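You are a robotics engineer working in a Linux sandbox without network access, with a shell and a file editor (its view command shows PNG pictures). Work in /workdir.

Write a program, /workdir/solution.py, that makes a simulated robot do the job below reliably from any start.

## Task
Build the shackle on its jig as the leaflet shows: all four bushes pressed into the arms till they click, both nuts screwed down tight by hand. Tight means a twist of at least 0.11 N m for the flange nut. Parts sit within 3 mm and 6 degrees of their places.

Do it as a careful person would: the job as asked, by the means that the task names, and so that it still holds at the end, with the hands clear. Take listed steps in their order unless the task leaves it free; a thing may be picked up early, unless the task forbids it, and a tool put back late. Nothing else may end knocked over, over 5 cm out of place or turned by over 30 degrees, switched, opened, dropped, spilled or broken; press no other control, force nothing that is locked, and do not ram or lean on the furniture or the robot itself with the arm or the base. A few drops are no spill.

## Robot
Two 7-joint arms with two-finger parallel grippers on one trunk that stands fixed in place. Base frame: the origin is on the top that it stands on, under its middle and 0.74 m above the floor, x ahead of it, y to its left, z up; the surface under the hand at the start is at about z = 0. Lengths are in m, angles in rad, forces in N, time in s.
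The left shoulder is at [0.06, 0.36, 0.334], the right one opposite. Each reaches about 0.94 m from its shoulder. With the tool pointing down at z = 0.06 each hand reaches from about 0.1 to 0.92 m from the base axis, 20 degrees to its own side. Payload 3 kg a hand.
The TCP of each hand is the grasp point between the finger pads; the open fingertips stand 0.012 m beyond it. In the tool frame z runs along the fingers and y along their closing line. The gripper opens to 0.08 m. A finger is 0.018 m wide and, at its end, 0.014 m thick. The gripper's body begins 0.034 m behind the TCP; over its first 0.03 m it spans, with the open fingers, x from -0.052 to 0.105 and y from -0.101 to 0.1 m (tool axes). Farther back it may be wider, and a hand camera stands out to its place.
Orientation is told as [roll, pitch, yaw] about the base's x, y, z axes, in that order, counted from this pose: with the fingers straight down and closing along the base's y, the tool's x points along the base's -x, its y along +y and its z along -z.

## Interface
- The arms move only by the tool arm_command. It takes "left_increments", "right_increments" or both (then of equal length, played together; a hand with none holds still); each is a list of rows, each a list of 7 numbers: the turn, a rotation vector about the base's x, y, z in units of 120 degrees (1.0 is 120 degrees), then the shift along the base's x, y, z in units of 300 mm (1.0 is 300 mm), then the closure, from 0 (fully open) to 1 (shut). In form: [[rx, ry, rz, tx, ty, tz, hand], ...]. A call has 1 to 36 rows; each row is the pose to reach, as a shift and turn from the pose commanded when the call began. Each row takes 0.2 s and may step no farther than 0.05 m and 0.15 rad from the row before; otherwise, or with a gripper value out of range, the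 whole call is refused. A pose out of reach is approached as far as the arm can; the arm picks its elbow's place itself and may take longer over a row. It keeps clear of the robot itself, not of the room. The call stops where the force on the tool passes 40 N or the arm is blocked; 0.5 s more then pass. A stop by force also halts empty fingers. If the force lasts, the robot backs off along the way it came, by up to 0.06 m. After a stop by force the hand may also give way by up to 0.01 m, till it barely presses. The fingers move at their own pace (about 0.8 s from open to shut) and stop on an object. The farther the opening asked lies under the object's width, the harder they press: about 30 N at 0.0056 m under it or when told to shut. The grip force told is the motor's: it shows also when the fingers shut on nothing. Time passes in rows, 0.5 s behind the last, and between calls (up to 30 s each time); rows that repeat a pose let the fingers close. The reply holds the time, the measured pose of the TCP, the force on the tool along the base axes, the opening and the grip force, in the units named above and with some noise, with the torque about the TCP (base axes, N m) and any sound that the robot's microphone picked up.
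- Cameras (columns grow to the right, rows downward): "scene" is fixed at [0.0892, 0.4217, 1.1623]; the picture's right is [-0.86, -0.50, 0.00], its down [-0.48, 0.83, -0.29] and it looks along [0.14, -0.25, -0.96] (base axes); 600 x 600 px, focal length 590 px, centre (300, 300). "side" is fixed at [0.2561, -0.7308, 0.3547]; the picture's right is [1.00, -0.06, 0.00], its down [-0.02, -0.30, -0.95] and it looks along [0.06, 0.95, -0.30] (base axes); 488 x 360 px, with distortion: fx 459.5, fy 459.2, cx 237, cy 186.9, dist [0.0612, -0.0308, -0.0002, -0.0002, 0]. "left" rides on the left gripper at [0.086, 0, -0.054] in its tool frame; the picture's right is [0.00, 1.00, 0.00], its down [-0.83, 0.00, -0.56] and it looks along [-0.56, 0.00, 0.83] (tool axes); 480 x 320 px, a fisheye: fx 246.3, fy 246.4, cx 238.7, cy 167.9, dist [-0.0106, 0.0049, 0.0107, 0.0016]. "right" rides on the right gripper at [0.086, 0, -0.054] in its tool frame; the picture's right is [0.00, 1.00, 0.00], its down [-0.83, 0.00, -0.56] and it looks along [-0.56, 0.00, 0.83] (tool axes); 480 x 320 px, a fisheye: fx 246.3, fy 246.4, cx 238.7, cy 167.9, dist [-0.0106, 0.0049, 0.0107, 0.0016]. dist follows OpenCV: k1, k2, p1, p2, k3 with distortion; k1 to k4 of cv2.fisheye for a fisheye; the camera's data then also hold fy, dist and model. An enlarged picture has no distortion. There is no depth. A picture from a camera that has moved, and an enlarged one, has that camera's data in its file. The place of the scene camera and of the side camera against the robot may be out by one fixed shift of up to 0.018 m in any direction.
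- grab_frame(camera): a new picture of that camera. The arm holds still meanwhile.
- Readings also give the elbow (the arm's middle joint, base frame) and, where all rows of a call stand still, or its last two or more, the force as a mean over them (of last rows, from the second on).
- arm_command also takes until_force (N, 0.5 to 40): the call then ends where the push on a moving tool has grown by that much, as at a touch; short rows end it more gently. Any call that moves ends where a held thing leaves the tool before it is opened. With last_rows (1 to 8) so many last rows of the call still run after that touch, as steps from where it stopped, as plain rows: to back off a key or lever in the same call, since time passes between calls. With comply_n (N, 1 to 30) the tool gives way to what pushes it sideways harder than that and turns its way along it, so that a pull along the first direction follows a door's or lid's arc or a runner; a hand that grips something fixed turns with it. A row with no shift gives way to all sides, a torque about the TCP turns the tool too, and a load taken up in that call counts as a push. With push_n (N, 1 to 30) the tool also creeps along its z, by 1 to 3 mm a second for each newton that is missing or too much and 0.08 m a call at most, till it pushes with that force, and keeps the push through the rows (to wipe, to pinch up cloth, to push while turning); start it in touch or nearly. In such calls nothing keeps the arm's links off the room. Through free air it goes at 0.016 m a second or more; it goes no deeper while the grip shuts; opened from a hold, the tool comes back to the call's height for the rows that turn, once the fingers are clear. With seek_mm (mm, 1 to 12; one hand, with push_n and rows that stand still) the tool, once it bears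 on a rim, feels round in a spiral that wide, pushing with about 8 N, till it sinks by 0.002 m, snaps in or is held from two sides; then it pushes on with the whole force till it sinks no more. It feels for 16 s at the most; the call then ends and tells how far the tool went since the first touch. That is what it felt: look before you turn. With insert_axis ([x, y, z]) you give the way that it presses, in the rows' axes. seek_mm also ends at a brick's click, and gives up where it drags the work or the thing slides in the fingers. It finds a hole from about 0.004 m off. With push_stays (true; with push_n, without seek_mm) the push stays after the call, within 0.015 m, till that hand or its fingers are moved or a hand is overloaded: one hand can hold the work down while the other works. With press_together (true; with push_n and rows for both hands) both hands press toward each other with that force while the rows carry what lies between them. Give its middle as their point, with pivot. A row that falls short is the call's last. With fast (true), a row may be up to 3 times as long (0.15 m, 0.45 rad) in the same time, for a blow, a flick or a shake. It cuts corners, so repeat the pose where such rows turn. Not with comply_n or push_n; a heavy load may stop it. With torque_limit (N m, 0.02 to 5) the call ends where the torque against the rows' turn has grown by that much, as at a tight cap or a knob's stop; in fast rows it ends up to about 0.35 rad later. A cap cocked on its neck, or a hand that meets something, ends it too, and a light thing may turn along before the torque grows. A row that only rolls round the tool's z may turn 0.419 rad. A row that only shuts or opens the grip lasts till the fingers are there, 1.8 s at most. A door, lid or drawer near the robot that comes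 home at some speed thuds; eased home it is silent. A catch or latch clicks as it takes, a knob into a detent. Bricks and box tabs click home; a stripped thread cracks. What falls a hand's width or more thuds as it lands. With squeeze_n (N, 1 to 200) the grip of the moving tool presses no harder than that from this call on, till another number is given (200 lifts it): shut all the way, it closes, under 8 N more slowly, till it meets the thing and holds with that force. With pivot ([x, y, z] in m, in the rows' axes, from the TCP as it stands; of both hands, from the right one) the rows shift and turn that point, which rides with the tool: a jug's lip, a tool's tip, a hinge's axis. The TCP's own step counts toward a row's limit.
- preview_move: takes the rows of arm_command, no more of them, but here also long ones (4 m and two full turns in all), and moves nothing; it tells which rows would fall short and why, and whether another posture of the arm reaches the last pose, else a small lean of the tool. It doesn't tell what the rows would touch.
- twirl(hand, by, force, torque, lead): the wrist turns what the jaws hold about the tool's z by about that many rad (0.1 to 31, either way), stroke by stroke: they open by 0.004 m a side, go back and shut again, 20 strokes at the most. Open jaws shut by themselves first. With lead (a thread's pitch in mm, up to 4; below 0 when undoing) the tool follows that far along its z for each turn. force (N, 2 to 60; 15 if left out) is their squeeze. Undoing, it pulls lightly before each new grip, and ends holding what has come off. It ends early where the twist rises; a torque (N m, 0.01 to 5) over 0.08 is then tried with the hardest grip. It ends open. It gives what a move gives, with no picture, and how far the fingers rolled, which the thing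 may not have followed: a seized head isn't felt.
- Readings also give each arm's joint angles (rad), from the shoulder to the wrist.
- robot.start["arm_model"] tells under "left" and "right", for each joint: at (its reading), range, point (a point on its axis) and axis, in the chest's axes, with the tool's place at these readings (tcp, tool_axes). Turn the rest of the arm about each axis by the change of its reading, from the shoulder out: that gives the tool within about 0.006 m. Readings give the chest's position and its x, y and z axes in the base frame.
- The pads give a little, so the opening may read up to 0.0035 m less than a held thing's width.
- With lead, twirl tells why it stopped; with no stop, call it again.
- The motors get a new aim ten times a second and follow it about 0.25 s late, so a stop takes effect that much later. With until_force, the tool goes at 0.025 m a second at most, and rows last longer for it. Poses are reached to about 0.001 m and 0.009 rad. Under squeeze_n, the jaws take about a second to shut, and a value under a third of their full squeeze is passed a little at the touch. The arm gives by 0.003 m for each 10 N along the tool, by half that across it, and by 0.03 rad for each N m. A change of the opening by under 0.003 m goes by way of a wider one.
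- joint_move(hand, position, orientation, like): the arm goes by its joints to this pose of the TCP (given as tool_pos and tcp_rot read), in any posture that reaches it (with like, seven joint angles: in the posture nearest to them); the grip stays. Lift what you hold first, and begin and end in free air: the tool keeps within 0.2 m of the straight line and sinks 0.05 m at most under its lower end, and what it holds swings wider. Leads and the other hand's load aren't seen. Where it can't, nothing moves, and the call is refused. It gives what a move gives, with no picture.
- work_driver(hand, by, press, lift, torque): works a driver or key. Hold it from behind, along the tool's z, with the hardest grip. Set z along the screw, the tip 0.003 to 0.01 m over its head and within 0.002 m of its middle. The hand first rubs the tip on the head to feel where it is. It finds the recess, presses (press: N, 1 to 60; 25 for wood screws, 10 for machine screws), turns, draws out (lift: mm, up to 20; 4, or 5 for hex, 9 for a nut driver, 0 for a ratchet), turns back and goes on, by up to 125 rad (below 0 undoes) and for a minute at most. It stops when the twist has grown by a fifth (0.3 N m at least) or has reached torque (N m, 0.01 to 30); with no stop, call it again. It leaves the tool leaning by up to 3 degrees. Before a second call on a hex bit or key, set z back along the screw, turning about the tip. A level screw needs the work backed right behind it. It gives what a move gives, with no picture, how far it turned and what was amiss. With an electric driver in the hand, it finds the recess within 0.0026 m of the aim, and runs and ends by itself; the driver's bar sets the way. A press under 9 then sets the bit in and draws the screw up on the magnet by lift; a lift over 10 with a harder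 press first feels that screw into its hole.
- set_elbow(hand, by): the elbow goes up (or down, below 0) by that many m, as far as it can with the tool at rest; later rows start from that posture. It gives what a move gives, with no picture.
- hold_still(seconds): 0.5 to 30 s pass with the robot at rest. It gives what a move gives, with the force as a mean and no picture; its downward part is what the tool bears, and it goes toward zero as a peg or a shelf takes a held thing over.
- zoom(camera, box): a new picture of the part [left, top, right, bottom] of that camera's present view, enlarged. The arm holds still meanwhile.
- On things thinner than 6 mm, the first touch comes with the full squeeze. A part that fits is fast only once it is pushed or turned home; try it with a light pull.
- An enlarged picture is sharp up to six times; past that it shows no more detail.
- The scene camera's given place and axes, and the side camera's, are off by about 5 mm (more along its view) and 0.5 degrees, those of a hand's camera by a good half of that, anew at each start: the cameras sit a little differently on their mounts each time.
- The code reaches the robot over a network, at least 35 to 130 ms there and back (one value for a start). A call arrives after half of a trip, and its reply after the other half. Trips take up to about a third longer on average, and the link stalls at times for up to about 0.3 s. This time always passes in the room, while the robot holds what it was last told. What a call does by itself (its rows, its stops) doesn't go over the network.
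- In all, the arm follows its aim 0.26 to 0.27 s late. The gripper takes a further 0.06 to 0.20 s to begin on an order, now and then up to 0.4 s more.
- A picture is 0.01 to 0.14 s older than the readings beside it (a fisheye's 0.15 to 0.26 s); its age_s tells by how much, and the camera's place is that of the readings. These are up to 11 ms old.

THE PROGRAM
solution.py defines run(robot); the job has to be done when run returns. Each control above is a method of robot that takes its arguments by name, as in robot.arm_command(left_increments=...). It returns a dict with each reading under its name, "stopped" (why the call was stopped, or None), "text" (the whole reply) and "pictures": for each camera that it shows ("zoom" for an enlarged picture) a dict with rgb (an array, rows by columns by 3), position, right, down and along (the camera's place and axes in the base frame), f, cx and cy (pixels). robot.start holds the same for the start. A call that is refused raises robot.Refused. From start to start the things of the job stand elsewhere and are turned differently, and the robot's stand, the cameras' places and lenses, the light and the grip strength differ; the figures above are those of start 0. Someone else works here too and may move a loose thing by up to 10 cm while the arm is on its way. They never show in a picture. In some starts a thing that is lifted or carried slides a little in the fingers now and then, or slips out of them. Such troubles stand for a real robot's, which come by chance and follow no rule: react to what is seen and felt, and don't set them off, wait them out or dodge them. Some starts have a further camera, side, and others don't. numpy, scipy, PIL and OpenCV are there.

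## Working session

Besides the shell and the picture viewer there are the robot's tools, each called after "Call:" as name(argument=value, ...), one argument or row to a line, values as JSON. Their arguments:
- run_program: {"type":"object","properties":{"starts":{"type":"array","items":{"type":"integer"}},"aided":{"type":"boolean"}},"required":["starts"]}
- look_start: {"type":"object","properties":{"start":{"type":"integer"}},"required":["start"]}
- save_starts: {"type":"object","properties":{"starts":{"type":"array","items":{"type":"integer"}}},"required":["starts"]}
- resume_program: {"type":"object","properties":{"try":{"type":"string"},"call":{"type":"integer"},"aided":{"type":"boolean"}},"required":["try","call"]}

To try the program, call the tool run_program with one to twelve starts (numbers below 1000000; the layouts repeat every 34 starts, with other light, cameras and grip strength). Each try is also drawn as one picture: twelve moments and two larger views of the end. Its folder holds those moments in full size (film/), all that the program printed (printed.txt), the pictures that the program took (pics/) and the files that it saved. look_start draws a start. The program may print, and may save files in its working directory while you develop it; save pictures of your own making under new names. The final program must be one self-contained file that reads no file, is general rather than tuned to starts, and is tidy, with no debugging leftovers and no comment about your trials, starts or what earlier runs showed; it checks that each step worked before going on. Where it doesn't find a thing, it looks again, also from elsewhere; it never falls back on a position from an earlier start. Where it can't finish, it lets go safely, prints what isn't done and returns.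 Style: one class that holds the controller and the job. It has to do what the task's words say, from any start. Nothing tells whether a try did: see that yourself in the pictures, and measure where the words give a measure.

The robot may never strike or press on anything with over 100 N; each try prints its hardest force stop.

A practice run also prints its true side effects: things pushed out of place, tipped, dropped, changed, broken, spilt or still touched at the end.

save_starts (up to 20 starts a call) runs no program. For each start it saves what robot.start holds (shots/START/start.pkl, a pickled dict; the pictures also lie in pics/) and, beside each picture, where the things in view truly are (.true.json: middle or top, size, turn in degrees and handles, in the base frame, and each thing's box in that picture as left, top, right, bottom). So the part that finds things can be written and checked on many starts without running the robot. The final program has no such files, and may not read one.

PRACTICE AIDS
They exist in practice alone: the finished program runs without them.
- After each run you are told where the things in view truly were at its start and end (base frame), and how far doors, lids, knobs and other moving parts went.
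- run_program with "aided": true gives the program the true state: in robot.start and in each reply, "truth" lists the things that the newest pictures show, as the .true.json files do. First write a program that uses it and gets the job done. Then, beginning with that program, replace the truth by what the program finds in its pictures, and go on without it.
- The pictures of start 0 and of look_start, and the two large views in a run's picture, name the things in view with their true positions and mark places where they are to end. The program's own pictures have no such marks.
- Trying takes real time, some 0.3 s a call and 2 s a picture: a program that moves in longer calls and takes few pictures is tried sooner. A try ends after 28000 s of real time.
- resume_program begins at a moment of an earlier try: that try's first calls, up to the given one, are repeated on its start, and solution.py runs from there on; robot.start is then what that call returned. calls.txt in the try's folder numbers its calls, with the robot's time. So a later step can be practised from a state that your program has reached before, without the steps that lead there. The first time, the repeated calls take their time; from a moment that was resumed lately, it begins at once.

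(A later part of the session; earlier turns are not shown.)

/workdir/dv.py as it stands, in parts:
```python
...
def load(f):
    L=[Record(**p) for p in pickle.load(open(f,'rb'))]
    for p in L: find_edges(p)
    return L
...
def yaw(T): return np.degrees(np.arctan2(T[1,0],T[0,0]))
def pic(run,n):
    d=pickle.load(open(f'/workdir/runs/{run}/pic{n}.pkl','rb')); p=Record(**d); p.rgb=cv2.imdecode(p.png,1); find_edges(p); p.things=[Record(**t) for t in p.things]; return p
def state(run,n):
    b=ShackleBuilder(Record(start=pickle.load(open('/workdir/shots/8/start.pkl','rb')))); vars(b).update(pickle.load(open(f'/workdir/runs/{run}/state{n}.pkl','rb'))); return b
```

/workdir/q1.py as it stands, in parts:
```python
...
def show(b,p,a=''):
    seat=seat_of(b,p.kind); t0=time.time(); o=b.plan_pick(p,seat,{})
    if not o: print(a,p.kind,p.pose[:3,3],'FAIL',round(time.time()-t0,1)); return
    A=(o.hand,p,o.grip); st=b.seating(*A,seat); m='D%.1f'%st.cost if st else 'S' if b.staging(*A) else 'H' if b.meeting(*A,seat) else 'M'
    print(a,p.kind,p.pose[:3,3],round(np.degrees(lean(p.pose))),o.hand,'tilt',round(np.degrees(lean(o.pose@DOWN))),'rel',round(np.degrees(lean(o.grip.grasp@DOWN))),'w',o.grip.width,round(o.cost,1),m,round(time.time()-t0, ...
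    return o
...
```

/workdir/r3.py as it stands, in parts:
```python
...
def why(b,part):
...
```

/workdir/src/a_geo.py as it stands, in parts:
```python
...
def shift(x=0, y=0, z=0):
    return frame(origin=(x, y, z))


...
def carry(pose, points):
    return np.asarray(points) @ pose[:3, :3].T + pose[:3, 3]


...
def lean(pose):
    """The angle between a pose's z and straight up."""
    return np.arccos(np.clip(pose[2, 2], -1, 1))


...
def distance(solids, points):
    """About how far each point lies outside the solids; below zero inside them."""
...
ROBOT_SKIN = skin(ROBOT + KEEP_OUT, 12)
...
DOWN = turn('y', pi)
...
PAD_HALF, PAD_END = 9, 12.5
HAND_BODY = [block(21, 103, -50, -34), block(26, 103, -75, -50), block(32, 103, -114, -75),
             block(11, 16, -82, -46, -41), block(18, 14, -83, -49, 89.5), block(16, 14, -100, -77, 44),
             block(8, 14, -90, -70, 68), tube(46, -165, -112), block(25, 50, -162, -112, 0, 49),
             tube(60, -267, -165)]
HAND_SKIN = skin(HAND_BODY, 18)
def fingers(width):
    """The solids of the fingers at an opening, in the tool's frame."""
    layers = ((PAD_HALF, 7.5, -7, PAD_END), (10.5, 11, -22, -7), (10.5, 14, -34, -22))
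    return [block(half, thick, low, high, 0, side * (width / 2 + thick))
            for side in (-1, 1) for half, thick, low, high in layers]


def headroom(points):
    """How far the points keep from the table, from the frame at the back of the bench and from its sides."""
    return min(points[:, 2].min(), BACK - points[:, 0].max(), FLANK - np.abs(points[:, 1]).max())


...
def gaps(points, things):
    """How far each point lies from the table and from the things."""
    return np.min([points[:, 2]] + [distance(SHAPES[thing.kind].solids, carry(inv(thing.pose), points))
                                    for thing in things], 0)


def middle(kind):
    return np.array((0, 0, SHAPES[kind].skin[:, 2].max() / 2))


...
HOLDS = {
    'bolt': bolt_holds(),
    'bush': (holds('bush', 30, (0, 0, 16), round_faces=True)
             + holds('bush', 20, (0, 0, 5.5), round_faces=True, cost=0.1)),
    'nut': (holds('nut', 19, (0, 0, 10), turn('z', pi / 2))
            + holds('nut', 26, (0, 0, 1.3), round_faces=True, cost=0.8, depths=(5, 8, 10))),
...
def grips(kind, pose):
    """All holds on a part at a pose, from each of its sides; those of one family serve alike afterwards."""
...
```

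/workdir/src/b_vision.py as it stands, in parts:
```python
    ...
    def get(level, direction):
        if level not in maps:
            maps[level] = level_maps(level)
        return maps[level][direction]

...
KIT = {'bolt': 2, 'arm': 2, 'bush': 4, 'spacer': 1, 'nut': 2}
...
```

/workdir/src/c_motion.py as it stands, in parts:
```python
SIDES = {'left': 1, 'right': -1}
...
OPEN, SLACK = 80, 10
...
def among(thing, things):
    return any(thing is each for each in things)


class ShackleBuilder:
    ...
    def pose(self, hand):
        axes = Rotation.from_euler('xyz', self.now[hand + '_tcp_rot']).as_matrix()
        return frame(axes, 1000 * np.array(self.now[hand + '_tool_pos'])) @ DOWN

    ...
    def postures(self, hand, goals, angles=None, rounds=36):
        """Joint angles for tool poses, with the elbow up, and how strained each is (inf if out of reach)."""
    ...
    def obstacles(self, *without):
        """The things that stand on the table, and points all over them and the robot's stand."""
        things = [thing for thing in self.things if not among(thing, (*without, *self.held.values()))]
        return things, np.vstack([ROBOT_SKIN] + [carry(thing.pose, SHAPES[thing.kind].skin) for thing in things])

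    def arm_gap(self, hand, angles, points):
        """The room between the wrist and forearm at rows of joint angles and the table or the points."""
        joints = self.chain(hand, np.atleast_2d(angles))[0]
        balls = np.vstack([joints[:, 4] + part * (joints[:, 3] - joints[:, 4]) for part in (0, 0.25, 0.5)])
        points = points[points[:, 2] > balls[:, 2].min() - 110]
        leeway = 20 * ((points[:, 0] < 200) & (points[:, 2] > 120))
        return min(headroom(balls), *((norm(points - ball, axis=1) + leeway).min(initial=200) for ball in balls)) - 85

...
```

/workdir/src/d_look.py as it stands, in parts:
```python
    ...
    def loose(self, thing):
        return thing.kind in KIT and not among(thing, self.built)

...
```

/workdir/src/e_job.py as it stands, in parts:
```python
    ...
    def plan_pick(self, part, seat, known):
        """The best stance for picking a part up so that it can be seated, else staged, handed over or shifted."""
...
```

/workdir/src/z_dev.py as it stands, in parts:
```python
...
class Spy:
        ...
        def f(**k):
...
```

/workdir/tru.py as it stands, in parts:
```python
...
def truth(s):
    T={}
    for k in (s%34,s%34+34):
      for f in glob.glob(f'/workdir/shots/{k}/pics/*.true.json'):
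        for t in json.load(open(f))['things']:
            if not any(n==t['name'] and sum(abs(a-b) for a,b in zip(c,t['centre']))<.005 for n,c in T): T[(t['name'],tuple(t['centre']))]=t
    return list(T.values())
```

```bash
cd /workdir; cat dv.py q1.py r3.py q5.py tru.py sh.py
```

```text
import sys,pickle,time,glob,os
exec(''.join(open(f).read() for f in sorted(glob.glob('/workdir/src/[a-e]_*.py'))))
from tru import truth
np.set_printoptions(precision=2,suppress=True,linewidth=170)
def load(f):
    L=[Record(**p) for p in pickle.load(open(f,'rb'))]
    for p in L: find_edges(p)
    return L
def draw(p,things,S=480,crop=None):
    im=p.rgb[:,:,::-1].copy(); k=S/480
    im=cv2.resize(im,None,fx=k,fy=k,interpolation=cv2.INTER_CUBIC)
    for t in things:
        T=inv(p.camera)@t.pose; E=outline(SHAPES[t.kind],p,T)
        for u,v in (project(p,carry(T,E[:,:3]))+.5)*k-.5:
            cv2.circle(im,(int(u*16),int(v*16)),12,(0,255,0) if t.kind!='nut' else (255,0,255),-1,cv2.LINE_AA,4)
    return im
def grid(ims,n,f='/workdir/v/a.png'):
    while len(ims)%n: ims.append(0*ims[0])
    cv2.imwrite(f,np.vstack([np.hstack(ims[i:i+n]) for i in range(0,len(ims),n)]))
def yaw(T): return np.degrees(np.arctan2(T[1,0],T[0,0]))
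def pic(run,n):
    d=pickle.load(open(f'/workdir/runs/{run}/pic{n}.pkl','rb')); p=Record(**d); p.rgb=cv2.imdecode(p.png,1); find_edges(p); p.things=[Record(**t) for t in p.things]; return p
def state(run,n):
    b=ShackleBuilder(Record(start=pickle.load(open('/workdir/shots/8/start.pkl','rb')))); vars(b).update(pickle.load(open(f'/workdir/runs/{run}/state{n}.pkl','rb'))); return b
from dv import *
def seat_of(b,k): return b.jig@shift(55 if k in('bolt','bush','nut') else 0,0,dict(bolt=12,arm=24,bush=26,spacer=46,nut=90)[k])
def show(b,p,a=''):
    seat=seat_of(b,p.kind); t0=time.time(); o=b.plan_pick(p,seat,{})
    if not o: print(a,p.kind,p.pose[:3,3],'FAIL',round(time.time()-t0,1)); return
    A=(o.hand,p,o.grip); st=b.seating(*A,seat); m='D%.1f'%st.cost if st else 'S' if b.staging(*A) else 'H' if b.meeting(*A,seat) else 'M'
    print(a,p.kind,p.pose[:3,3],round(np.degrees(lean(p.pose))),o.hand,'tilt',round(np.degrees(lean(o.pose@DOWN))),'rel',round(np.degrees(lean(o.grip.grasp@DOWN))),'w',o.grip.width,round(o.cost,1),m,round(time.time()-t0,1),'s',flush=True)
    return o
if __name__=='__main__':
  for a in sys.argv[1:]:
    run,n,k=a.split(':'); b=state(run,n); b.held={h:None for h in SIDES}
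    for p in b.things:
        if p.kind==k and b.loose(p): show(b,p,a)
from dv import *
def why(b,part):
    ob=b.obstacles(part); ways=grips(part.kind,part.pose)
    for h in SIDES:
        pts=np.vstack([ob[1],SHOULDERS[OTHER[h]]]); W=[(g,part.pose@g.grasp) for g in ways]; W=[(g,p) for g,p in W if p[2,2]<-.45]
        R=np.array([hand_room(p,g.width+SLACK,ob[0],pts) for g,p in W]); ok=[w for w,r in zip(W,R) if r>0]
        print(h,len(W),'room ok',len(ok),end=' ')
        if not ok: print(); continue
        A,S0=b.postures(h,[p for g,p in ok]); _,S1=b.postures(h,[p@shift(z=-100) for g,p in ok]); S=np.maximum(S0,S1)
        G=np.array([b.arm_gap(h,a,pts) for a in A]); print('reach',np.isfinite(S).sum(),'strain<3',(S<3).sum(),'gap',((S<3)&(G>0)).sum())
        for i in np.argsort(S)[:3]: print('   ',A[i],S0[i].round(1),S1[i].round(1),G[i].round(),'tilt',np.degrees(lean(ok[i][1]@DOWN)).round(),'axis',ok[i][1][:3,2],'w',ok[i][0].width)
if __name__=='__main__':
  for a in sys.argv[1:]:
    run,n,k=a.split(':'); b=state(run,n); print(b.links['left']['range'].T)
    for p in b.things:
        if p.kind==k and b.loose(p) and p.pose[0,3]<200: print(a,p.pose[:3,3]); why(b,p)
from q1 import *
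def from_truth(s,jig):
    b=state('029_start8',96); b.jig=shift(*jig)@turn('z',pi/2); b.things=[Record(kind='jig',pose=b.jig)]
    for t in truth(s):
        c=1000*np.array(t['centre']); a=radians(t['yaw'])
        k={'shackle arm':'arm','shackle bolt':'bolt','twin spacer':'spacer','flanged bush':'bush','flange nut':'nut','bolt kit board':'bolt board','spacer kit board':'spacer board'}.get(t['name'])
        if k in KIT: b.things.append(Record(kind=k,pose=shift(*c)@turn('z',a)@shift(*-middle(k))))
        elif k: b.things.append(Record(kind=k,pose=shift(*c[:2])@turn('z',a+pi/2)))
    return b
if __name__!='__main__': raise SystemExit
for s in (22,30,0):
    b=from_truth(s,(300,0)); b.things=[t for t in b.things if t.kind in('jig','nut') or 'board' in t.kind]
    for p in b.things:
        if p.kind=='nut' and p.pose[0,3]<120:
            if s==0: p.pose=pickle.load(open('runs/011_start34/things.pkl','rb')); p.pose=[t for t in p.pose if t.kind=='nut' and t.pose[0,3]<120][0].pose
            show(b,p,s)
import json,glob
def truth(s):
    T={}
    for k in (s%34,s%34+34):
      for f in glob.glob(f'/workdir/shots/{k}/pics/*.true.json'):
        for t in json.load(open(f))['things']:
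            if not any(n==t['name'] and sum(abs(a-b) for a,b in zip(c,t['centre']))<.005 for n,c in T): T[(t['name'],tuple(t['centre']))]=t
    return list(T.values())
# sh.py run:n[r] ...  (r = raw, no overlay)
from dv import *
ims=[]; S=int(sys.argv[1]); cols=int(sys.argv[2])
for a in sys.argv[3:]:
    if ':' in a: run,a=a.split(':')
    p=pic(run,a.rstrip('r')); im=draw(p,[] if a[-1]=='r' else [t for t in p.things if t.kind in KIT or t.kind=='jig'],S); cv2.putText(im,a,(3,14),0,.5,(0,0,255)); ims.append(im)
grid(ims,cols)
```

```bash
cd /workdir
cat > s1.py <<'E'
from r3 import *
from q1 import show
for run,n,k in (('030_start7',307,'spacer'),('030_start19',413,'bush'),('030_start27',598,'bush'),('030_start30',127,'bolt')):
    b=state(run,n); b.held={h:None for h in SIDES}
    print('==',run)
    for t in b.things:
        if not among(t,b.built): print('  ',t.kind,carry(t.pose,middle(t.kind) if t.kind in KIT else (0,0,0)).round(),round(np.degrees(lean(t.pose))),'z',t.pose[:3,2], 'yaw',round(yaw(t.pose)))
    for p in b.things:
        if p.kind==k and b.loose(p):
            if not show(b,p): why(b,p)
E
python s1.py
```

```text
== 030_start7
   jig [300. 100.   0.] 0 z [-0. -0.  1.] yaw 90
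   leaflet [540.  86.  -0.] 63 z [-0.89  0.02  0.45] yaw -91
   spacer board [ 325. -160.   -0.] 0 z [0. 0. 1.] yaw 0
   bolt board [363. 370.  -0.] 0 z [0. 0. 1.] yaw -1
   spacer [461. -74.  10.] 1 z [-0.02 -0.01  1.  ] yaw 102
   arm [ 396. -160.   27.] 0 z [-0.  0.  1.] yaw 90
   bush [250. 523.  10.] 0 z [0. 0. 1.] yaw 0
   bush [ 220. -224.   22.] 0 z [-0. -0.  1.] yaw 0
   nut [470.  60.   6.] 0 z [0. 0. 1.] yaw -45
   nut [239. 358.  13.] 44 z [-0.69  0.01  0.72] yaw 172
 spacer [461.36 -73.9   -0.81] FAIL 1.8
left 166 room ok 0 
right 166 room ok 0 
== 030_start19
   jig [300. 100.   0.] 0 z [0. 0. 1.] yaw 90
   leaflet [538. 133.   0.] 63 z [-0.89  0.08  0.45] yaw -95
   bolt board [320. 333.  -0.] 0 z [ 0. -0.  1.] yaw 11
   spacer board [ 339. -187.   -0.] 0 z [ 0. -0.  1.] yaw 15
   nut [190. 110.   7.] 0 z [-0. -0.  1.] yaw 43
   nut [194. 166.   6.] 0 z [ 0. -0.  1.] yaw 4
   bush [ 189. -285.   10.] 180 z [ 0. -0. -1.] yaw -180
   bush [190. 336.  14.] 88 z [-0.89 -0.46  0.04] yaw -152
 bush [ 189.24 -285.46   19.95] 180 left tilt 20 rel 160 w 20 2.8 H 31.7 s
 bush [198.64 340.51  13.85] FAIL 5.3
left 3002 room ok 0 
right 3002 room ok 0 
== 030_start27
   jig [ 300. -100.   -0.] 0 z [0. 0. 1.] yaw 90
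   leaflet [ 553. -186.    0.] 63 z [-0.89  0.03  0.45] yaw -92
   spacer board [ 332. -348.   -0.] 0 z [-0.  0.  1.] yaw 3
   bolt board [354. 132.  -0.] 0 z [ 0. -0.  1.] yaw 2
   nut [348.  35.  19.] 0 z [0. 0. 1.] yaw 39
   nut [  87. -166.    6.] 0 z [0. 0. 1.] yaw 2
   bush [ 173. -373.   10.] 0 z [0. 0. 1.] yaw 0
 bush [ 173.37 -372.78    0.  ] FAIL 15.7
left 4212 room ok 0 
right 4212 room ok 0 
== 030_start30
   jig [300.  -0.  -0.] 0 z [0. 0. 1.] yaw 90
   leaflet [533. -58.   0.] 63 z [-0.89  0.04  0.45] yaw -93
   bolt board [348. 249.  -0.] 0 z [ 0. -0.  1.] yaw 7
   spacer board [ 358. -260.   -0.] 0 z [0. 0. 1.] yaw -10
   arm [419. 258.  27.] 0 z [ 0. -0.  1.] yaw 97
   spacer [163. -27.  11.] 3 z [-0.05  0.    1.  ] yaw 96
   arm [ 429. -271.   27.] 0 z [-0. -0.  1.] yaw 80
   nut [ 390. -226.   18.] 0 z [-0.  0.  1.] yaw -8
   nut [96. 20.  7.] 0 z [ 0. -0.  1.] yaw 18
   bush [ 342. -277.   22.] 0 z [ 0. -0.  1.] yaw 0
   bush [244. 309.  22.] 0 z [ 0. -0.  1.] yaw 0
   bush [218. 254.  10.] 0 z [-0. -0.  1.] yaw 0
   bush [ 180. -297.   10.] 180 z [-0. -0. -1.] yaw 180
   bolt [238. 421.  12.] 96 z [-0.45  0.89 -0.1 ] yaw -57
 bolt [258.5  380.43  16.31] 96 left tilt 21 rel 90 w 12 8.2 H 6.0 s
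```

```bash
cd /workdir; ls runs/030_start7 | head -20; ls runs/030_start7/film | head -20; grep -n "" runs/030_start30/log.txt | tail -30 | cut -c1-170; python - <<'E'
import cv2,numpy as np
ims=[cv2.imread(f'/workdir/shots/{s}/pics/000_scene.png') for s in (7,19,27,30)]
cv2.imwrite('/workdir/v/a.png',np.vstack([np.hstack(ims[:2]),np.hstack(ims[2:])]))
E
```

```text
calls.txt
film
film.png
log.txt
pic10.pkl
pic1002.pkl
pic1007.pkl
pic1018.pkl
pic1027.pkl
pic103.pkl
pic1032.pkl
pic104.pkl
pic1043.pkl
pic1051.pkl
pic1055.pkl
pic1064.pkl
pic1073.pkl
pic1078.pkl
pic1091.pkl
pic11.pkl
00_0s.png
01_47s.png
02_104s.png
03_196s.png
04_310s.png
05_484s.png
06_665s.png
07_863s.png
08_1070s.png
09_1321s.png
10_1627s.png
11_2001s.png
50:#192 plan_pick failed
51:#192 t490 c0.0 make_room 
52:#192 TROUBLE no hand can get at the bolt
53:#236 t540 c16.8 find_loose_parts ji0:0.63 le63:0.47 bo0:0.44 sp0:0.48 bo0:0.43 ar0:0.59 sp4:0.55 ar0:0.54 nu0:0.65 nu0:0.64 bu0:0.59 bu0:0.57 bu0:0.56 bu180:0.49 bo96:
54:#236 plan_pick failed
55:#236 t540 c0.0 make_room 
56:#236 TROUBLE no hand can get at the bolt
57:#280 t599 c15.9 find_loose_parts ji0:0.63 le63:0.47 bo0:0.44 sp0:0.48 bo0:0.43 ar0:0.59 ar0:0.56 sp2:0.54 nu0:0.63 nu0:0.61 bu0:0.58 bu0:0.58 bu0:0.56 bu180:0.48 bo95:
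58:#280 plan_pick failed
59:#280 t599 c0.0 make_room 
60:#280 TROUBLE no hand can get at the bolt
61:#326 t661 c16.6 find_loose_parts ji0:0.63 le63:0.47 bo0:0.44 sp0:0.48 bo0:0.43 ar0:0.60 ar0:0.57 sp5:0.55 nu0:0.61 nu0:0.60 bu0:0.58 bu0:0.57 bu0:0.55 bu180:0.49 bo96:
62:#326 plan_pick failed
63:#326 t661 c0.0 make_room 
64:#326 TROUBLE no hand can get at the bolt
65:#372 t724 c15.6 find_loose_parts ji0:0.63 le63:0.47 bo0:0.44 sp0:0.48 bo0:0.43 ar0:0.59 ar0:0.54 sp6:0.53 nu0:0.65 nu0:0.59 bu0:0.57 bu0:0.56 bu0:0.55 bu180:0.48 bo96:
66:#372 plan_pick failed
67:#372 t724 c0.0 make_room 
68:#372 TROUBLE no hand can get at the bolt
69:#418 t787 c15.3 find_loose_parts ji0:0.63 le63:0.47 bo0:0.44 sp0:0.48 bo0:0.43 ar0:0.59 ar0:0.56 sp4:0.53 nu0:0.60 nu0:0.60 bu0:0.57 bu0:0.57 bu0:0.57 bu180:0.46 bo96:
70:#418 plan_pick failed
71:#418 t787 c0.0 make_room 
72:#418 TROUBLE no hand can get at the bolt
73:#464 t847 c16.4 find_loose_parts ji0:0.63 le63:0.47 bo0:0.44 sp0:0.48 bo0:0.43 ar0:0.57 ar0:0.56 sp4:0.55 nu0:0.63 nu0:0.61 bu0:0.59 bu0:0.58 bu0:0.57 bu180:0.49 bo97:
74:#464 plan_pick failed
75:#464 t847 c0.0 make_room 
76:#464 TROUBLE no hand can get at the bolt
77:#510 t910 c15.5 find_loose_parts ji0:0.63 le63:0.47 bo0:0.44 sp0:0.48 bo0:0.43 ar0:0.59 sp3:0.55 ar0:0.53 nu0:0.66 nu0:0.62 bu0:0.57 bu0:0.56 bu0:0.56 bu180:0.48 bo96:
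78:#510 plan_pick failed
79:#510 t910 c0.0 make_room 
```

View /workdir/v/a.png

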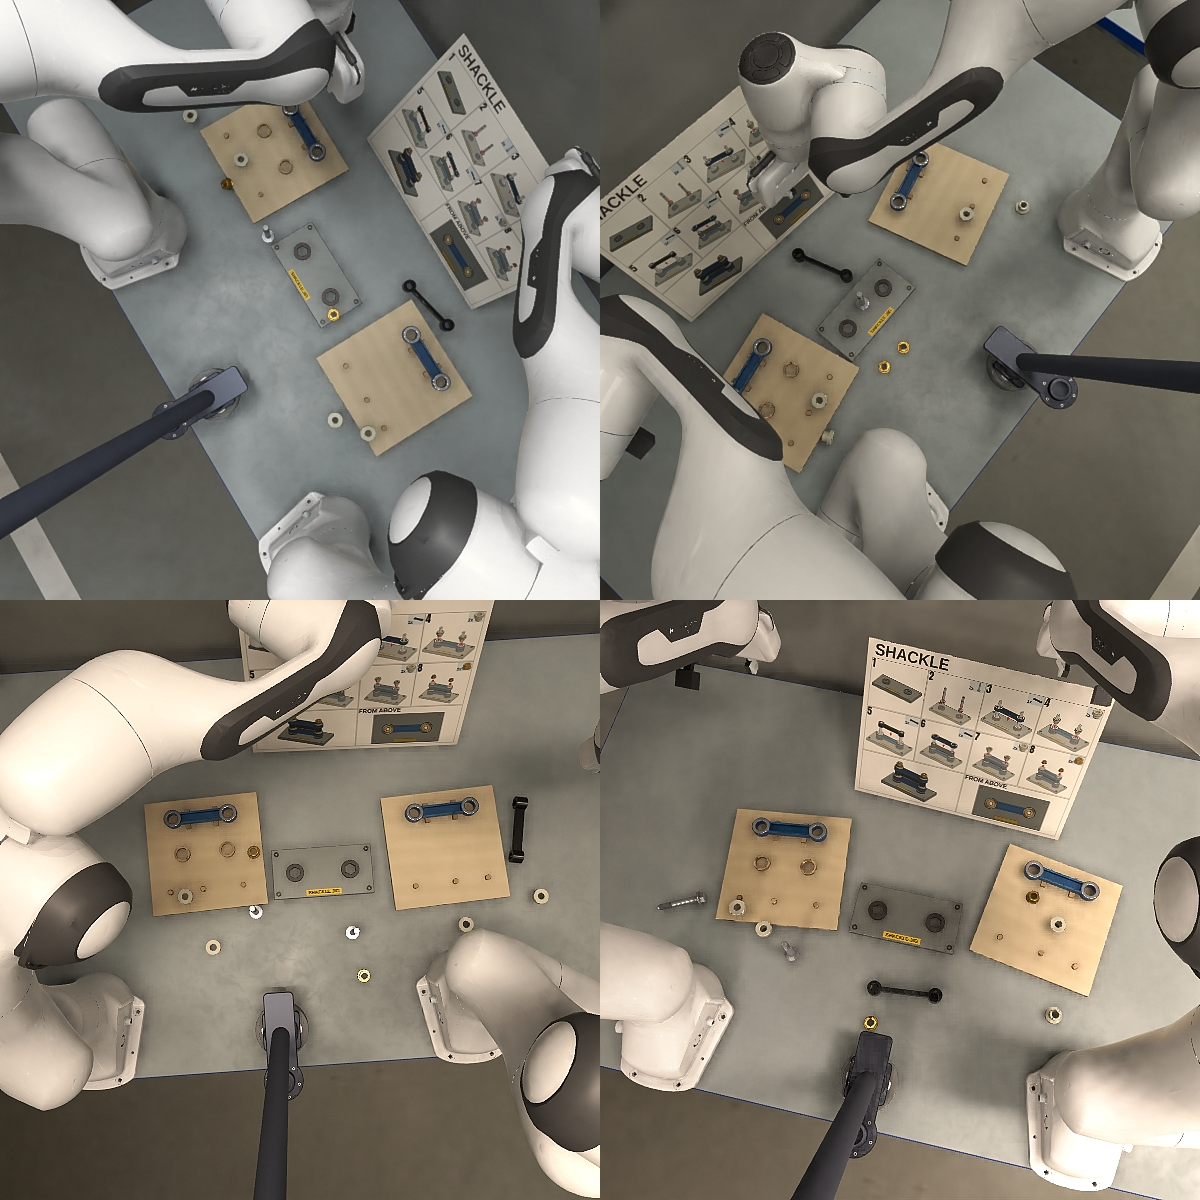

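```bash
cd /workdir; sed -n 25,52p runs/030_start30/log.txt | cut -c1-150; awk '$1>=127 && $1<=192' runs/030_start30/texts.txt | grep -v hold_still | cut -c1-260 | head -50
```

```text
#137 t259 c21.4 plan_pick left w30 tilt40 rel40 cost1.25
#141 t284 c0.2 inspect bush [244.63 309.28  11.97] lean0.0 yaw-0.0 d[-0.03  0.09 -0.04] clear0.55
#141 t284 c23.1 plan_pick left w30 tilt40 rel40 cost1.26
#145 t311 c0.0 take bush True 28.0
#150 t320 c0.5 check_grip [ 0.24 -0.1  -0.22] [0.  0.1 0. ] clear0.47
#154 t327 c2.0 put_down [ 420.3 -123.2]
#154 t327 c69.4 make_room 
#154 t327 c5.0 plan_pick left w12 tilt21 rel90 cost8.14
#159 t343 c0.2 inspect bolt [258.13 379.6   15.93] lean95.4 yaw-66.0 d[-0.57 -0.13 -0.07] clear0.32
#159 t343 c3.4 plan_pick left w12 tilt21 rel90 cost7.36
#159 t343 c3.2 plan_pick left w12 tilt21 rel90 cost9.40
#159 plan_pick failed
#159 t343 c19.9 plan_pick right w30 tilt10 rel10 cost2.63
#167 t390 c0.3 inspect bush [219.5  253.57   0.01] lean0.0 yaw0.0 d[1.05 0.02 0.01] clear0.56
#167 t390 c27.2 plan_pick right w30 tilt10 rel10 cost1.96
#172 t422 c0.2 inspect bush [219.38 253.66   0.07] lean0.0 yaw0.0 d[-0.12  0.09  0.06] clear0.51
#172 t422 c24.2 plan_pick right w30 tilt10 rel10 cost1.92
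#176 t451 c0.0 take bush True 28.4
#181 t459 c0.6 check_grip [-0.42 -0.03  0.22] [-0.  0.  0.] clear0.48
#185 t465 c1.9 put_down [444.   93.4]
#185 t465 c75.2 make_room 
#185 t465 c4.5 plan_pick left w12 tilt21 rel90 cost8.20
#192 t490 c0.2 inspect bolt [257.8  379.8   16.14] lean95.7 yaw-82.5 d[-0.13  0.27 -0.01] clear0.33
#192 t490 c3.8 plan_pick left w12 tilt21 rel90 cost7.36
#192 t490 c4.7 plan_pick left w12 tilt21 rel90 cost9.40
#192 plan_pick failed
#192 t490 c0.0 make_room 
#192 TROUBLE no hand can get at the bolt
128 preview_move ok
129 arm_command {'right_increments': 28} 213.2 right [ 138.5 -819.5  400.5] [0.4, -0.1, 0.0] 0.0221 
130 preview_move ok
131 arm_command {'left_increments': 26} 219.6 left [273.3 436.1 115.9] [-0.4, -0.1, -0.4] 0.0215 
134 preview_move ok
135 arm_command {'left_increments': 31} 257.6 left [303.6 275.1 110. ] [0.3, -0.5, 0.1] 0.0395 
138 preview_move ok
139 arm_command {'left_increments': 6} 282.5 left [271.1 293.8  65.5] [-0.1, 1.6, -0.3] 0.0395 
142 preview_move ok
143 arm_command {'left_increments': 2} 307.9 left [271.1 293.8  65.5] [-0.1, 0.1, 0.0] 0.0395 
144 arm_command {'left_increments': 8, 'until_force': 6} 310.1 left [249.8 306.   35.6] [-0.3, 0.0, -0.7] 0.0395 
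145 arm_command {'left_increments': 2} 311.3 left [249.7 306.1  35.5] [0.2, 0.1, -0.1] 0.028 
146 arm_command {'left_increments': 2} 312.3 left [249.9 306.4  49. ] [0.0, 0.0, -0.4] 0.028 
147 preview_move ok
148 arm_command {'left_increments': 22} 319.1 left [436.6 -95.   38.7] [0.5, 0.1, -1.4] 0.028 
151 arm_command {'left_increments': 2, 'until_force': 4} 321.6 left [436.6 -95.1  32.2] [0.1, 0.5, -0.7] 0.028 
152 arm_command {'left_increments': 12, 'until_force': 3} 324.1 left [437.1 -95.4  23.4] [0.5, -0.7, 0.7] 0.028 stopped in row 9 (left hand): the force on the tool changed by as much as was asked; the commanded pose now lies on the row's line, as far along as 
153 arm_command {'left_increments': 2} 325.3 left [437.1 -95.4  23.4] [0.1, -0.2, 0.1] 0.0388 
154 arm_command {'left_increments': 5} 326.9 left [ 420.3 -123.2   61.3] [-0.6, -0.7, -0.1] 0.0388 
155 preview_move ok
156 arm_command {'left_increments': 27} 338.7 left [392.  266.8 198.1] [-0.4, 0.1, 0.2] 0.022 
157 arm_command {'left_increments': 15} 342.3 left [274.4 433.4 116.1] [0.5, 0.1, 0.0] 0.022 
160 preview_move ok
161 arm_command {'left_increments': 22} 378.5 left [141.2 821.1 399.4] [-0.4, 0.0, 0.4] 0.022 
162 preview_move ok
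163 arm_command {'right_increments': 24} 384.4 right [396.8 -76.1 223.7] [0.2, 0.6, 0.4] 0.0402 
164 arm_command {'right_increments': 15} 388.0 right [233.9 252.4 122.1] [0.2, 0.2, 0.0] 0.0402 
165 arm_command {'right_increments': 2} 389.0 right [232.4 253.5 122.5] [0.7, -0.1, 0.6] 0.0402 
168 preview_move ok
169 arm_command {'right_increments': 6} 420.1 right [221.3 253.7  64.2] [0.7, 0.2, 0.7] 0.0402 
170 arm_command {'right_increments': 2} 421.1 right [222.7 253.8  63.2] [-0.2, 0.4, -0.3] 0.0402 
173 preview_move ok
174 arm_command {'right_increments': 2} 447.6 right [222.6 253.8  63.3] [0.0, 0.3, -0.1] 0.0402 
175 arm_command {'right_increments': 8, 'until_force': 6} 449.8 right [215.3 253.4  23.4] [0.3, -0.6, 0.0] 0.0402 
176 arm_command {'right_increments': 2} 451.0 right [215.4 253.5  23.4] [-0.1, 0.5, -0.4] 0.0284 
177 arm_command {'right_increments': 2} 452.0 right [215.3 254.   37. ] [-0.5, -0.2, 0.3] 0.0284 
178 preview_move ok
179 arm_command {'right_increments': 17} 457.5 right [437.3  87.3  37.3] [0.8, 0.2, -0.3] 0.0284 
182 arm_command {'right_increments': 2, 'until_force': 4} 460.2 right [437.9  87.8  31.8] [-0.7, 0.7, 0.4] 0.0284 
183 arm_command {'right_increments': 12, 'until_force': 3} 462.7 right [438.1  87.9  23.5] [-0.3, 0.1, 0.3] 0.0284 stopped in row 9 (right hand): the force on the tool changed by as much as was asked; the commanded pose now lies on the row's line, as far along
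184 arm_command {'right_increments': 2} 463.9 right [438.1  87.9  23.4] [0.3, 0.5, -0.4] 0.0392 
185 arm_command {'right_increments': 5} 465.4 right [444.   93.4  73. ] [1.0, -0.5, -0.5] 0.0392 
186 preview_move ok
187 arm_command {'right_increments': 26} 477.2 right [ 270.6 -424.6  271.8] [-0.2, -0.4, -0.6] 0.0392 
188 arm_command {'right_increments': 23} 482.4 right [ 140.1 -820.8  400.3] [-0.6, -0.3, -0.7] 0.0392 
189 preview_move ok
190 arm_command {'left_increments': 25} 488.4 left [275. 435. 116.] [0.2, -0.1, 0.2] 0.022 
```

```bash
cd /workdir; cat > s2.py <<'E'
from dv import *
def parts(pose, opening, things, points):
    hull = carry(pose, HAND_SKIN)
    local = carry(inv(pose), points[points[:, 2] > min(hull[:, 2].min(), pose[2, 3] - 30) - 25])
    local = local[(np.abs(local - (25, 0, -125)) < (115, 130, 170)).all(1)].astype('f4')
    tips = carry(pose, list(product((-PAD_HALF, PAD_HALF), np.outer((-1, 1), opening / 2 + np.array((0, 7, 15))).ravel(),(PAD_END,))))
    near = [thing for thing in things if norm(thing.pose[:2, 3] - pose[:2, 3]) < 200 and pose[2, 3] < 150]
    d=distance(HAND_BODY, local); f=distance(fingers(opening), local)
    return np.array((headroom(hull) - 4, d.min(initial=30) - 4, 2 * f.min(initial=30) - 2, 8 * gaps(tips, near).min() - 6)), carry(pose,local[d.argmin()]),carry(pose,local[f.argmin()])
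if __name__=='__main__':
  for run,n,k,x in (('030_start7',307,'spacer',461),('030_start19',413,'bush',198),('030_start27',598,'bush',173)):
    b=state(run,n); b.held={h:None for h in SIDES}
    p=min((t for t in b.things if t.kind==k),key=lambda t:abs(t.pose[0,3]-x)); ob=b.obstacles(p)
    W=[(g,p.pose@g.grasp) for g in grips(k,p.pose)]; W=[w for w in W if w[1][2,2]<-.45]
    R=[parts(P,g.width+SLACK,*ob) for g,P in W]
    print(run,p.pose[:3,3])
    for i in np.argsort([-r[0].min() for r in R])[:6]: print(R[i][0],R[i][1].round(),R[i][2].round(),'tilt',round(np.degrees(lean(W[i][1]@DOWN))),W[i][1][:3,2],W[i][0].width)
E
python s2.py
```

```text
030_start7 [461.36 -73.9   -0.81]
[26.91 -2.14 -1.17 -0.96] [551. -53.  45.] [440. -93.  12.] tilt 30 [ 0.12 -0.48 -0.87] 8.1
[ 2.02 -2.14 -1.17 -0.96] [551. -53.  45.] [440. -93.  12.] tilt 30 [ 0.12 -0.48 -0.87] 8.1
[23.19 -2.05 -1.17 -3.36] [563. -53.  68.] [440. -93.  12.] tilt 20 [ 0.08 -0.33 -0.94] 8.1
[36.82 -2.05 -1.17 -3.36] [563. -53.  68.] [440. -93.  12.] tilt 20 [ 0.08 -0.33 -0.94] 8.1
[39.26 -4.58 -1.17 -4.21] [563. -81.  68.] [440. -93.  12.] tilt 10 [ 0.05 -0.16 -0.99] 8.1
[39.26 -4.58 -1.17 -4.21] [563. -81.  68.] [440. -93.  12.] tilt 10 [ 0.05 -0.16 -0.99] 8.1
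030_start19 [198.64 340.51  13.85]
[20.54 -0.22  5.85 50.95] [141. 325. 140.] [209. 304.  12.] tilt 42 [-0.6  -0.31 -0.74] 30
[17.17  0.09 -1.1  22.59] [141. 325. 128.] [207. 311.  12.] tilt 42 [-0.6  -0.31 -0.74] 30
[16.06 -1.41 -1.1  30.36] [141. 325. 128.] [207. 311.  12.] tilt 42 [-0.6  -0.31 -0.74] 30
[19.44 -1.41  5.85 58.73] [141. 325. 128.] [209. 304.  12.] tilt 42 [-0.6  -0.31 -0.74] 30
[21.18 -1.53  1.67 31.35] [142. 417.  85.] [209. 304.  12.] tilt 34 [-0.54 -0.11 -0.83] 30
[ 4.97 -1.58 14.08 26.97] [258. 351.  12.] [209. 304.  12.] tilt 53 [-0.65 -0.46 -0.6 ] 30
030_start27 [ 173.37 -372.78    0.  ]
[ 7.28 -1.15 39.16 52.14] [ 304. -364.   12.] [ 160. -360.   45.] tilt 30 [-0.5   0.   -0.87] 30
[ 7.52 -1.96 14.59 48.85] [ 248. -395.   12.] [ 217. -346.   12.] tilt 50 [-0.66  0.38 -0.64] 30
[ 8.48 -1.96 14.59 56.56] [ 248. -395.   12.] [ 217. -346.   12.] tilt 50 [-0.66  0.38 -0.64] 30
[ 8.48 -1.99 15.14 56.56] [ 147. -372.  140.] [ 154. -325.   45.] tilt 50 [-0.66 -0.38 -0.64] 30
[ 7.28 -2.02 32.59 52.14] [ 160. -360.   95.] [ 159. -348.   45.] tilt 30 [-0.49 -0.09 -0.87] 30
[ 5.98 -2.07 39.16 41.75] [ 160. -360.   85.] [ 160. -360.   45.] tilt 30 [-0.5   0.   -0.87] 30
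```

```bash
cd /workdir; grep -h twirl runs/030_start22/texts.txt | cut -c1-420 | head -6; grep -h "twirl\|TROUBLE" runs/030_start{4,5,6,11,23}/log.txt | cut -c1-150; for s in 19 27 7; do echo == $s; grep TROUBLE runs/030_start$s/log.txt | cut -c1-100 | head -12; done
```

```text
444 twirl {'hand': 'left', 'by': 25, 'force': 15, 'torque': 0.2, 'lead': 1.75} 932.5 left [ 299.7 -254.7  114. ] [0.6, 0.3, 0.3] 0.0296 fingers rolled: 16.581 ; strokes: 6
445 twirl {'hand': 'left', 'by': 25, 'force': 15, 'torque': 0.2, 'lead': 1.75} 992.0 left [ 299.9 -254.4  110.8] [0.3, 0.2, -0.2] 0.0296 fingers rolled: 15.708 ; strokes: 6
446 twirl {'hand': 'left', 'by': 25, 'force': 15, 'torque': 0.2, 'lead': 1.75} 1053.1 left [ 299.8 -255.   109.9] [-0.4, -0.2, 0.9] 0.0298 fingers rolled: 6.44 ; strokes: 8 ; stopped: the twist at the wrist rose to the torque asked for
500 twirl {'hand': 'left', 'by': 25, 'force': 15, 'torque': 0.2, 'lead': 1.75} 1244.9 left [ 300.2 -144.9  114. ] [0.3, 0.1, 0.0] 0.0297 fingers rolled: 16.581 ; strokes: 6
501 twirl {'hand': 'left', 'by': 25, 'force': 15, 'torque': 0.2, 'lead': 1.75} 1305.2 left [ 299.4 -145.7  110.5] [-0.3, 0.2, -0.8] 0.0297 fingers rolled: 15.708 ; strokes: 6
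502 twirl {'hand': 'left', 'by': 25, 'force': 15, 'torque': 0.2, 'lead': 1.75} 1348.0 left [ 299.5 -145.3  110. ] [0.0, -0.1, 0.1] 0.0302 fingers rolled: 5.411 ; strokes: 5 ; stopped: the twist at the wrist rose to the torque asked for
twirl [ 0.41 -0.08  5.66] 
twirl [-0.21  0.08  0.06] 
twirl [ 0.88  0.03 -1.12] the twist at the wrist rose to the torque asked for
twirl [-0.15 -0.08  5.85] 
twirl [-0.34  0.24  2.85] 
twirl [ 0.27 -0.73  2.44] the twist at the wrist rose to the torque asked for
twirl [-2.04 -1.19  4.87] 
twirl [-2.01 -0.62  0.68] 
twirl [0.2  0.01 0.41] the twist at the wrist rose to the torque asked for
twirl [ 0.15 -0.25  6.82] 
twirl [0.4  0.05 2.63] 
twirl [0.24 0.05 1.34] the twist at the wrist rose to the torque asked for
#305 TROUBLE the spacer is not where it was
twirl [-0.49  0.72  5.97] 
twirl [-0.41  0.82  1.48] 
twirl [-0.13  0.76  0.08] the twist at the wrist rose to the torque asked for
twirl [0.08 0.06 5.95] 
twirl [ 0.08 -0.77  1.45] 
twirl [ 0.09  0.21 -0.25] the twist at the wrist rose to the torque asked for
twirl [-0.38 -0.21  5.63] 
twirl [-0.42  0.75  1.04] 
twirl [ 0.14 -0.14  0.73] the twist at the wrist rose to the torque asked for
twirl [-0.49  1.19  6.16] 
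twirl [-0.25  1.76  1.77] 
twirl [-1.34 -1.57  0.76] the twist at the wrist rose to the torque asked for
twirl [-0.43 -0.27  6.04] 
twirl [-0.19  0.23  1.54] 
twirl [0.18 0.34 0.65] the twist at the wrist rose to the torque asked for
twirl [-0.28  0.31  6.43] 
twirl [-0.84  1.28  3.04] 
twirl [ 0.27 -0.65  0.94] the twist at the wrist rose to the torque asked for
== 19
#329 TROUBLE the bush is not where it was
#435 TROUBLE no hand can get at the bush
#490 TROUBLE the bush is not where it was
#538 TROUBLE no hand can get at the bush
#587 TROUBLE no hand can get at the bush
#637 TROUBLE no hand can get at the bush
#686 TROUBLE no hand can get at the bush
#738 TROUBLE no hand can get at the bush
== 27
#286 TROUBLE no hand can get at the spacer
#338 TROUBLE no hand can get at the spacer
#389 TROUBLE no hand can get at the spacer
#443 TROUBLE no hand can get at the spacer
#598 TROUBLE no hand can get at the bush
#641 TROUBLE no hand can get at the bush
#689 TROUBLE no hand can get at the bush
#739 TROUBLE no hand can get at the bush
#786 TROUBLE no hand can get at the bush
#836 TROUBLE no hand can get at the bush
#882 TROUBLE no hand can get at the bush
== 7
#508 TROUBLE the spacer cannot be brought to the jig
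#628 TROUBLE the nut has slipped out of the fingers
#689 TROUBLE the nut is not where it was
#925 TROUBLE the spacer cannot be brought to the jig
#1123 TROUBLE the spacer cannot be brought to the jig
#1307 TROUBLE the spacer cannot be brought to the jig
```

```bash
cd /workdir; cat > s3.py <<'E'
from q1 import *
import re
d=pickle.load(open('runs/030_start30/pic159.pkl','rb')); p=pic('030_start30',159)
b=state('030_start30',127); b.things=[t if t.kind not in KIT else Record(kind=t.kind,pose=t.pose) for t in p.things]; b.built=[t for t in b.things if t.kind=='bolt' and abs(t.pose[2,3]-12)<1 and lean(t.pose)<.1]
bolt=[t for t in b.things if t.kind=='bolt' and lean(t.pose)>1][0]
o=show(b,bolt); print(o.angles, o.pose)
from s2 import parts
ob=b.obstacles(bolt)
for back in (0,20,40,60,80,100): print(back,parts(o.pose@shift(z=-back),22,*ob))
a,s=b.postures('left',[o.pose@shift(z=-k) for k in (0,40,100)]); print(a,s,[b.arm_gap('left',x,ob[1]) for x in a])
print(b.links['left']['range'].T)
E
python s3.py
```

```text
 bolt [258.98 379.85  15.84] 95 left tilt 21 rel 90 w 12 8.1 H 3.8 s
[ 1.22  0.56 -1.14  2.96  1.32  0.79  0.76] [[  0.44  -0.86  -0.27 247.57]
 [ -0.89  -0.39  -0.23 410.71]
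 [  0.09   0.34  -0.94  22.28]
 [  0.     0.     0.     1.  ]]
0 (array([13.1 ,  0.84, 58.  ,  1.28]), array([153.5 , 395.46,  85.  ]), array([219.47, 349.16,   0.  ]))
20 (array([ 31.82,   7.63,  58.  , 151.  ]), array([148.55, 406.47, 105.  ]), array([245.24, 352.35,  12.  ]))
40 (array([ 50.53,  19.5 ,  58.  , 300.73]), array([142.3 , 416.81, 105.  ]), array([148.55, 406.47,  55.  ]))
60 (array([ 69.25,  26.  ,  58.  , 450.45]), array([140.71, 395.06, 116.75]), array([148.55, 406.47,  75.  ]))
80 (array([ 87.97,  26.  ,  58.  , 539.11]), array([140.71, 395.06, 116.75]), array([148.55, 406.47,  95.  ]))
100 (array([106.68,  26.  ,  58.  , 667.03]), array([140.71, 395.06, 116.75]), array([140.71, 395.06, 116.75]))
[[ 1.22  0.56 -1.14  2.96  1.32  0.79  0.76]
 [ 1.51  0.84 -1.44  2.96  1.29  1.13  0.77]
 [-1.46 -0.76  1.33  2.96  0.97  1.14  0.91]] [2.4   inf 2.53] [np.float64(48.10849976163462), np.float64(48.25575995194697), np.float64(53.14521987427301)]
[[-2.86 -1.73 -2.86  0.1  -2.86 -0.58 -3.65]
 [ 2.86  1.73  2.86  3.04  2.86  3.12  2.08]]
```

```bash
cd /workdir; cat > s4.py <<'E'
from dv import *
for s in (4,5,6,7,11,19,22,23,27,30):
    t=[t for t in truth(s) if 'leaf' in t['name'] or 'instr' in t['name']]
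    f=sorted(glob.glob(f'runs/030_start{s}/state*.pkl'))[0]; b=state(f'030_start{s}',int(f.split('state')[1][:-4]))
    L=[x for x in b.things if x.kind=='leaflet'][0]
    print(s,[(np.round(1000*np.array(x['centre'])),x.get('tilt'),x['yaw'],x['size']) for x in t][:1],carry(L.pose,(0,150,0)),round(yaw(L.pose),1))
print(sorted({t['name'] for t in truth(7)}))
import cProfile,pstats
b=state('030_start27',598); p=[t for t in b.things if t.kind=='bush' and b.loose(t)][0]
cProfile.run('b.plan_pick(p,b.jig,{})','/tmp/prof'); pstats.Stats('/tmp/prof').sort_stats('cumtime').print_stats(9)
print(len(b.obstacles(p)[1]),len(ROBOT_SKIN),len(HAND_SKIN),{k:len(v) for k,v in HOLDS.items()})
E
python s4.py | cut -c1-170
```

```text
4 [(array([580., -53., 133.]), 0, -87.0, [0.42, 0.193, 0.265])] [560.27 -55.24 133.68] -86.6
5 [(array([612., 115., 133.]), 0, -90.0, [0.42, 0.193, 0.265])] [585.45 114.34 133.68] -89.6
6 [(array([ 625., -125.,  133.]), 0, -88.0, [0.42, 0.193, 0.265])] [ 598.93 -119.59  133.68] -87.6
7 [(array([634.,  80., 133.]), 0, -91.0, [0.42, 0.193, 0.265])] [608.04  84.87 133.68] -91.1
11 [(array([614., -16., 133.]), 0, -93.0, [0.42, 0.193, 0.265])] [589.63 -14.67 133.68] -92.1
19 [(array([633., 134., 133.]), 0, -95.0, [0.42, 0.193, 0.265])] [606.09 127.7  133.68] -94.9
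22 [(array([ 622., -332.,  133.]), 0, -87.0, [0.42, 0.193, 0.265])] [ 602.56 -327.53  133.68] -86.2
23 [(array([ 626., -208.,  133.]), 0, -98.0, [0.42, 0.193, 0.265])] [ 603.7  -194.72  133.68] -97.1
27 [(array([ 647., -189.,  133.]), 0, -92.0, [0.42, 0.193, 0.265])] [ 620.61 -188.59  133.68] -91.8
30 [(array([628., -53., 133.]), 0, -93.0, [0.42, 0.193, 0.265])] [601.2  -61.01 133.68] -92.8
['bolt kit board', 'flange nut', 'flanged bush', 'leaflet', 'shackle arm', 'shackle bolt', 'spacer kit board', 'twin spacer']
Tue Dec 22 01:22:58 2026    /tmp/prof

         1305090 function calls in 14.788 seconds

   Ordered by: cumulative time
   List reduced from 92 to 9 due to restriction <9>

   ncalls  tottime  percall  cumtime  percall filename:lineno(function)
        1    0.000    0.000   14.788   14.788 {built-in method builtins.exec}
        1    0.004    0.004   14.788   14.788 <string>:1(<module>)
        1    0.009    0.009   14.784   14.784 <string>:1232(plan_pick)
        2    0.212    0.106   14.530    7.265 <string>:849(stances)
     6816    4.799    0.001   14.213    0.002 <string>:222(hand_room)
    14643    3.610    0.000    3.737    0.000 <string>:88(distance)
    70186    2.146    0.000    2.146    0.000 {method 'reduce' of 'numpy.ufunc' objects}
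     4881    0.020    0.000    1.773    0.000 {method 'all' of 'numpy.ndarray' objects}


11889 4752 705 {'bolt': 269, 'bush': 405, 'nut': 411, 'arm': 112, 'spacer': 100}
```

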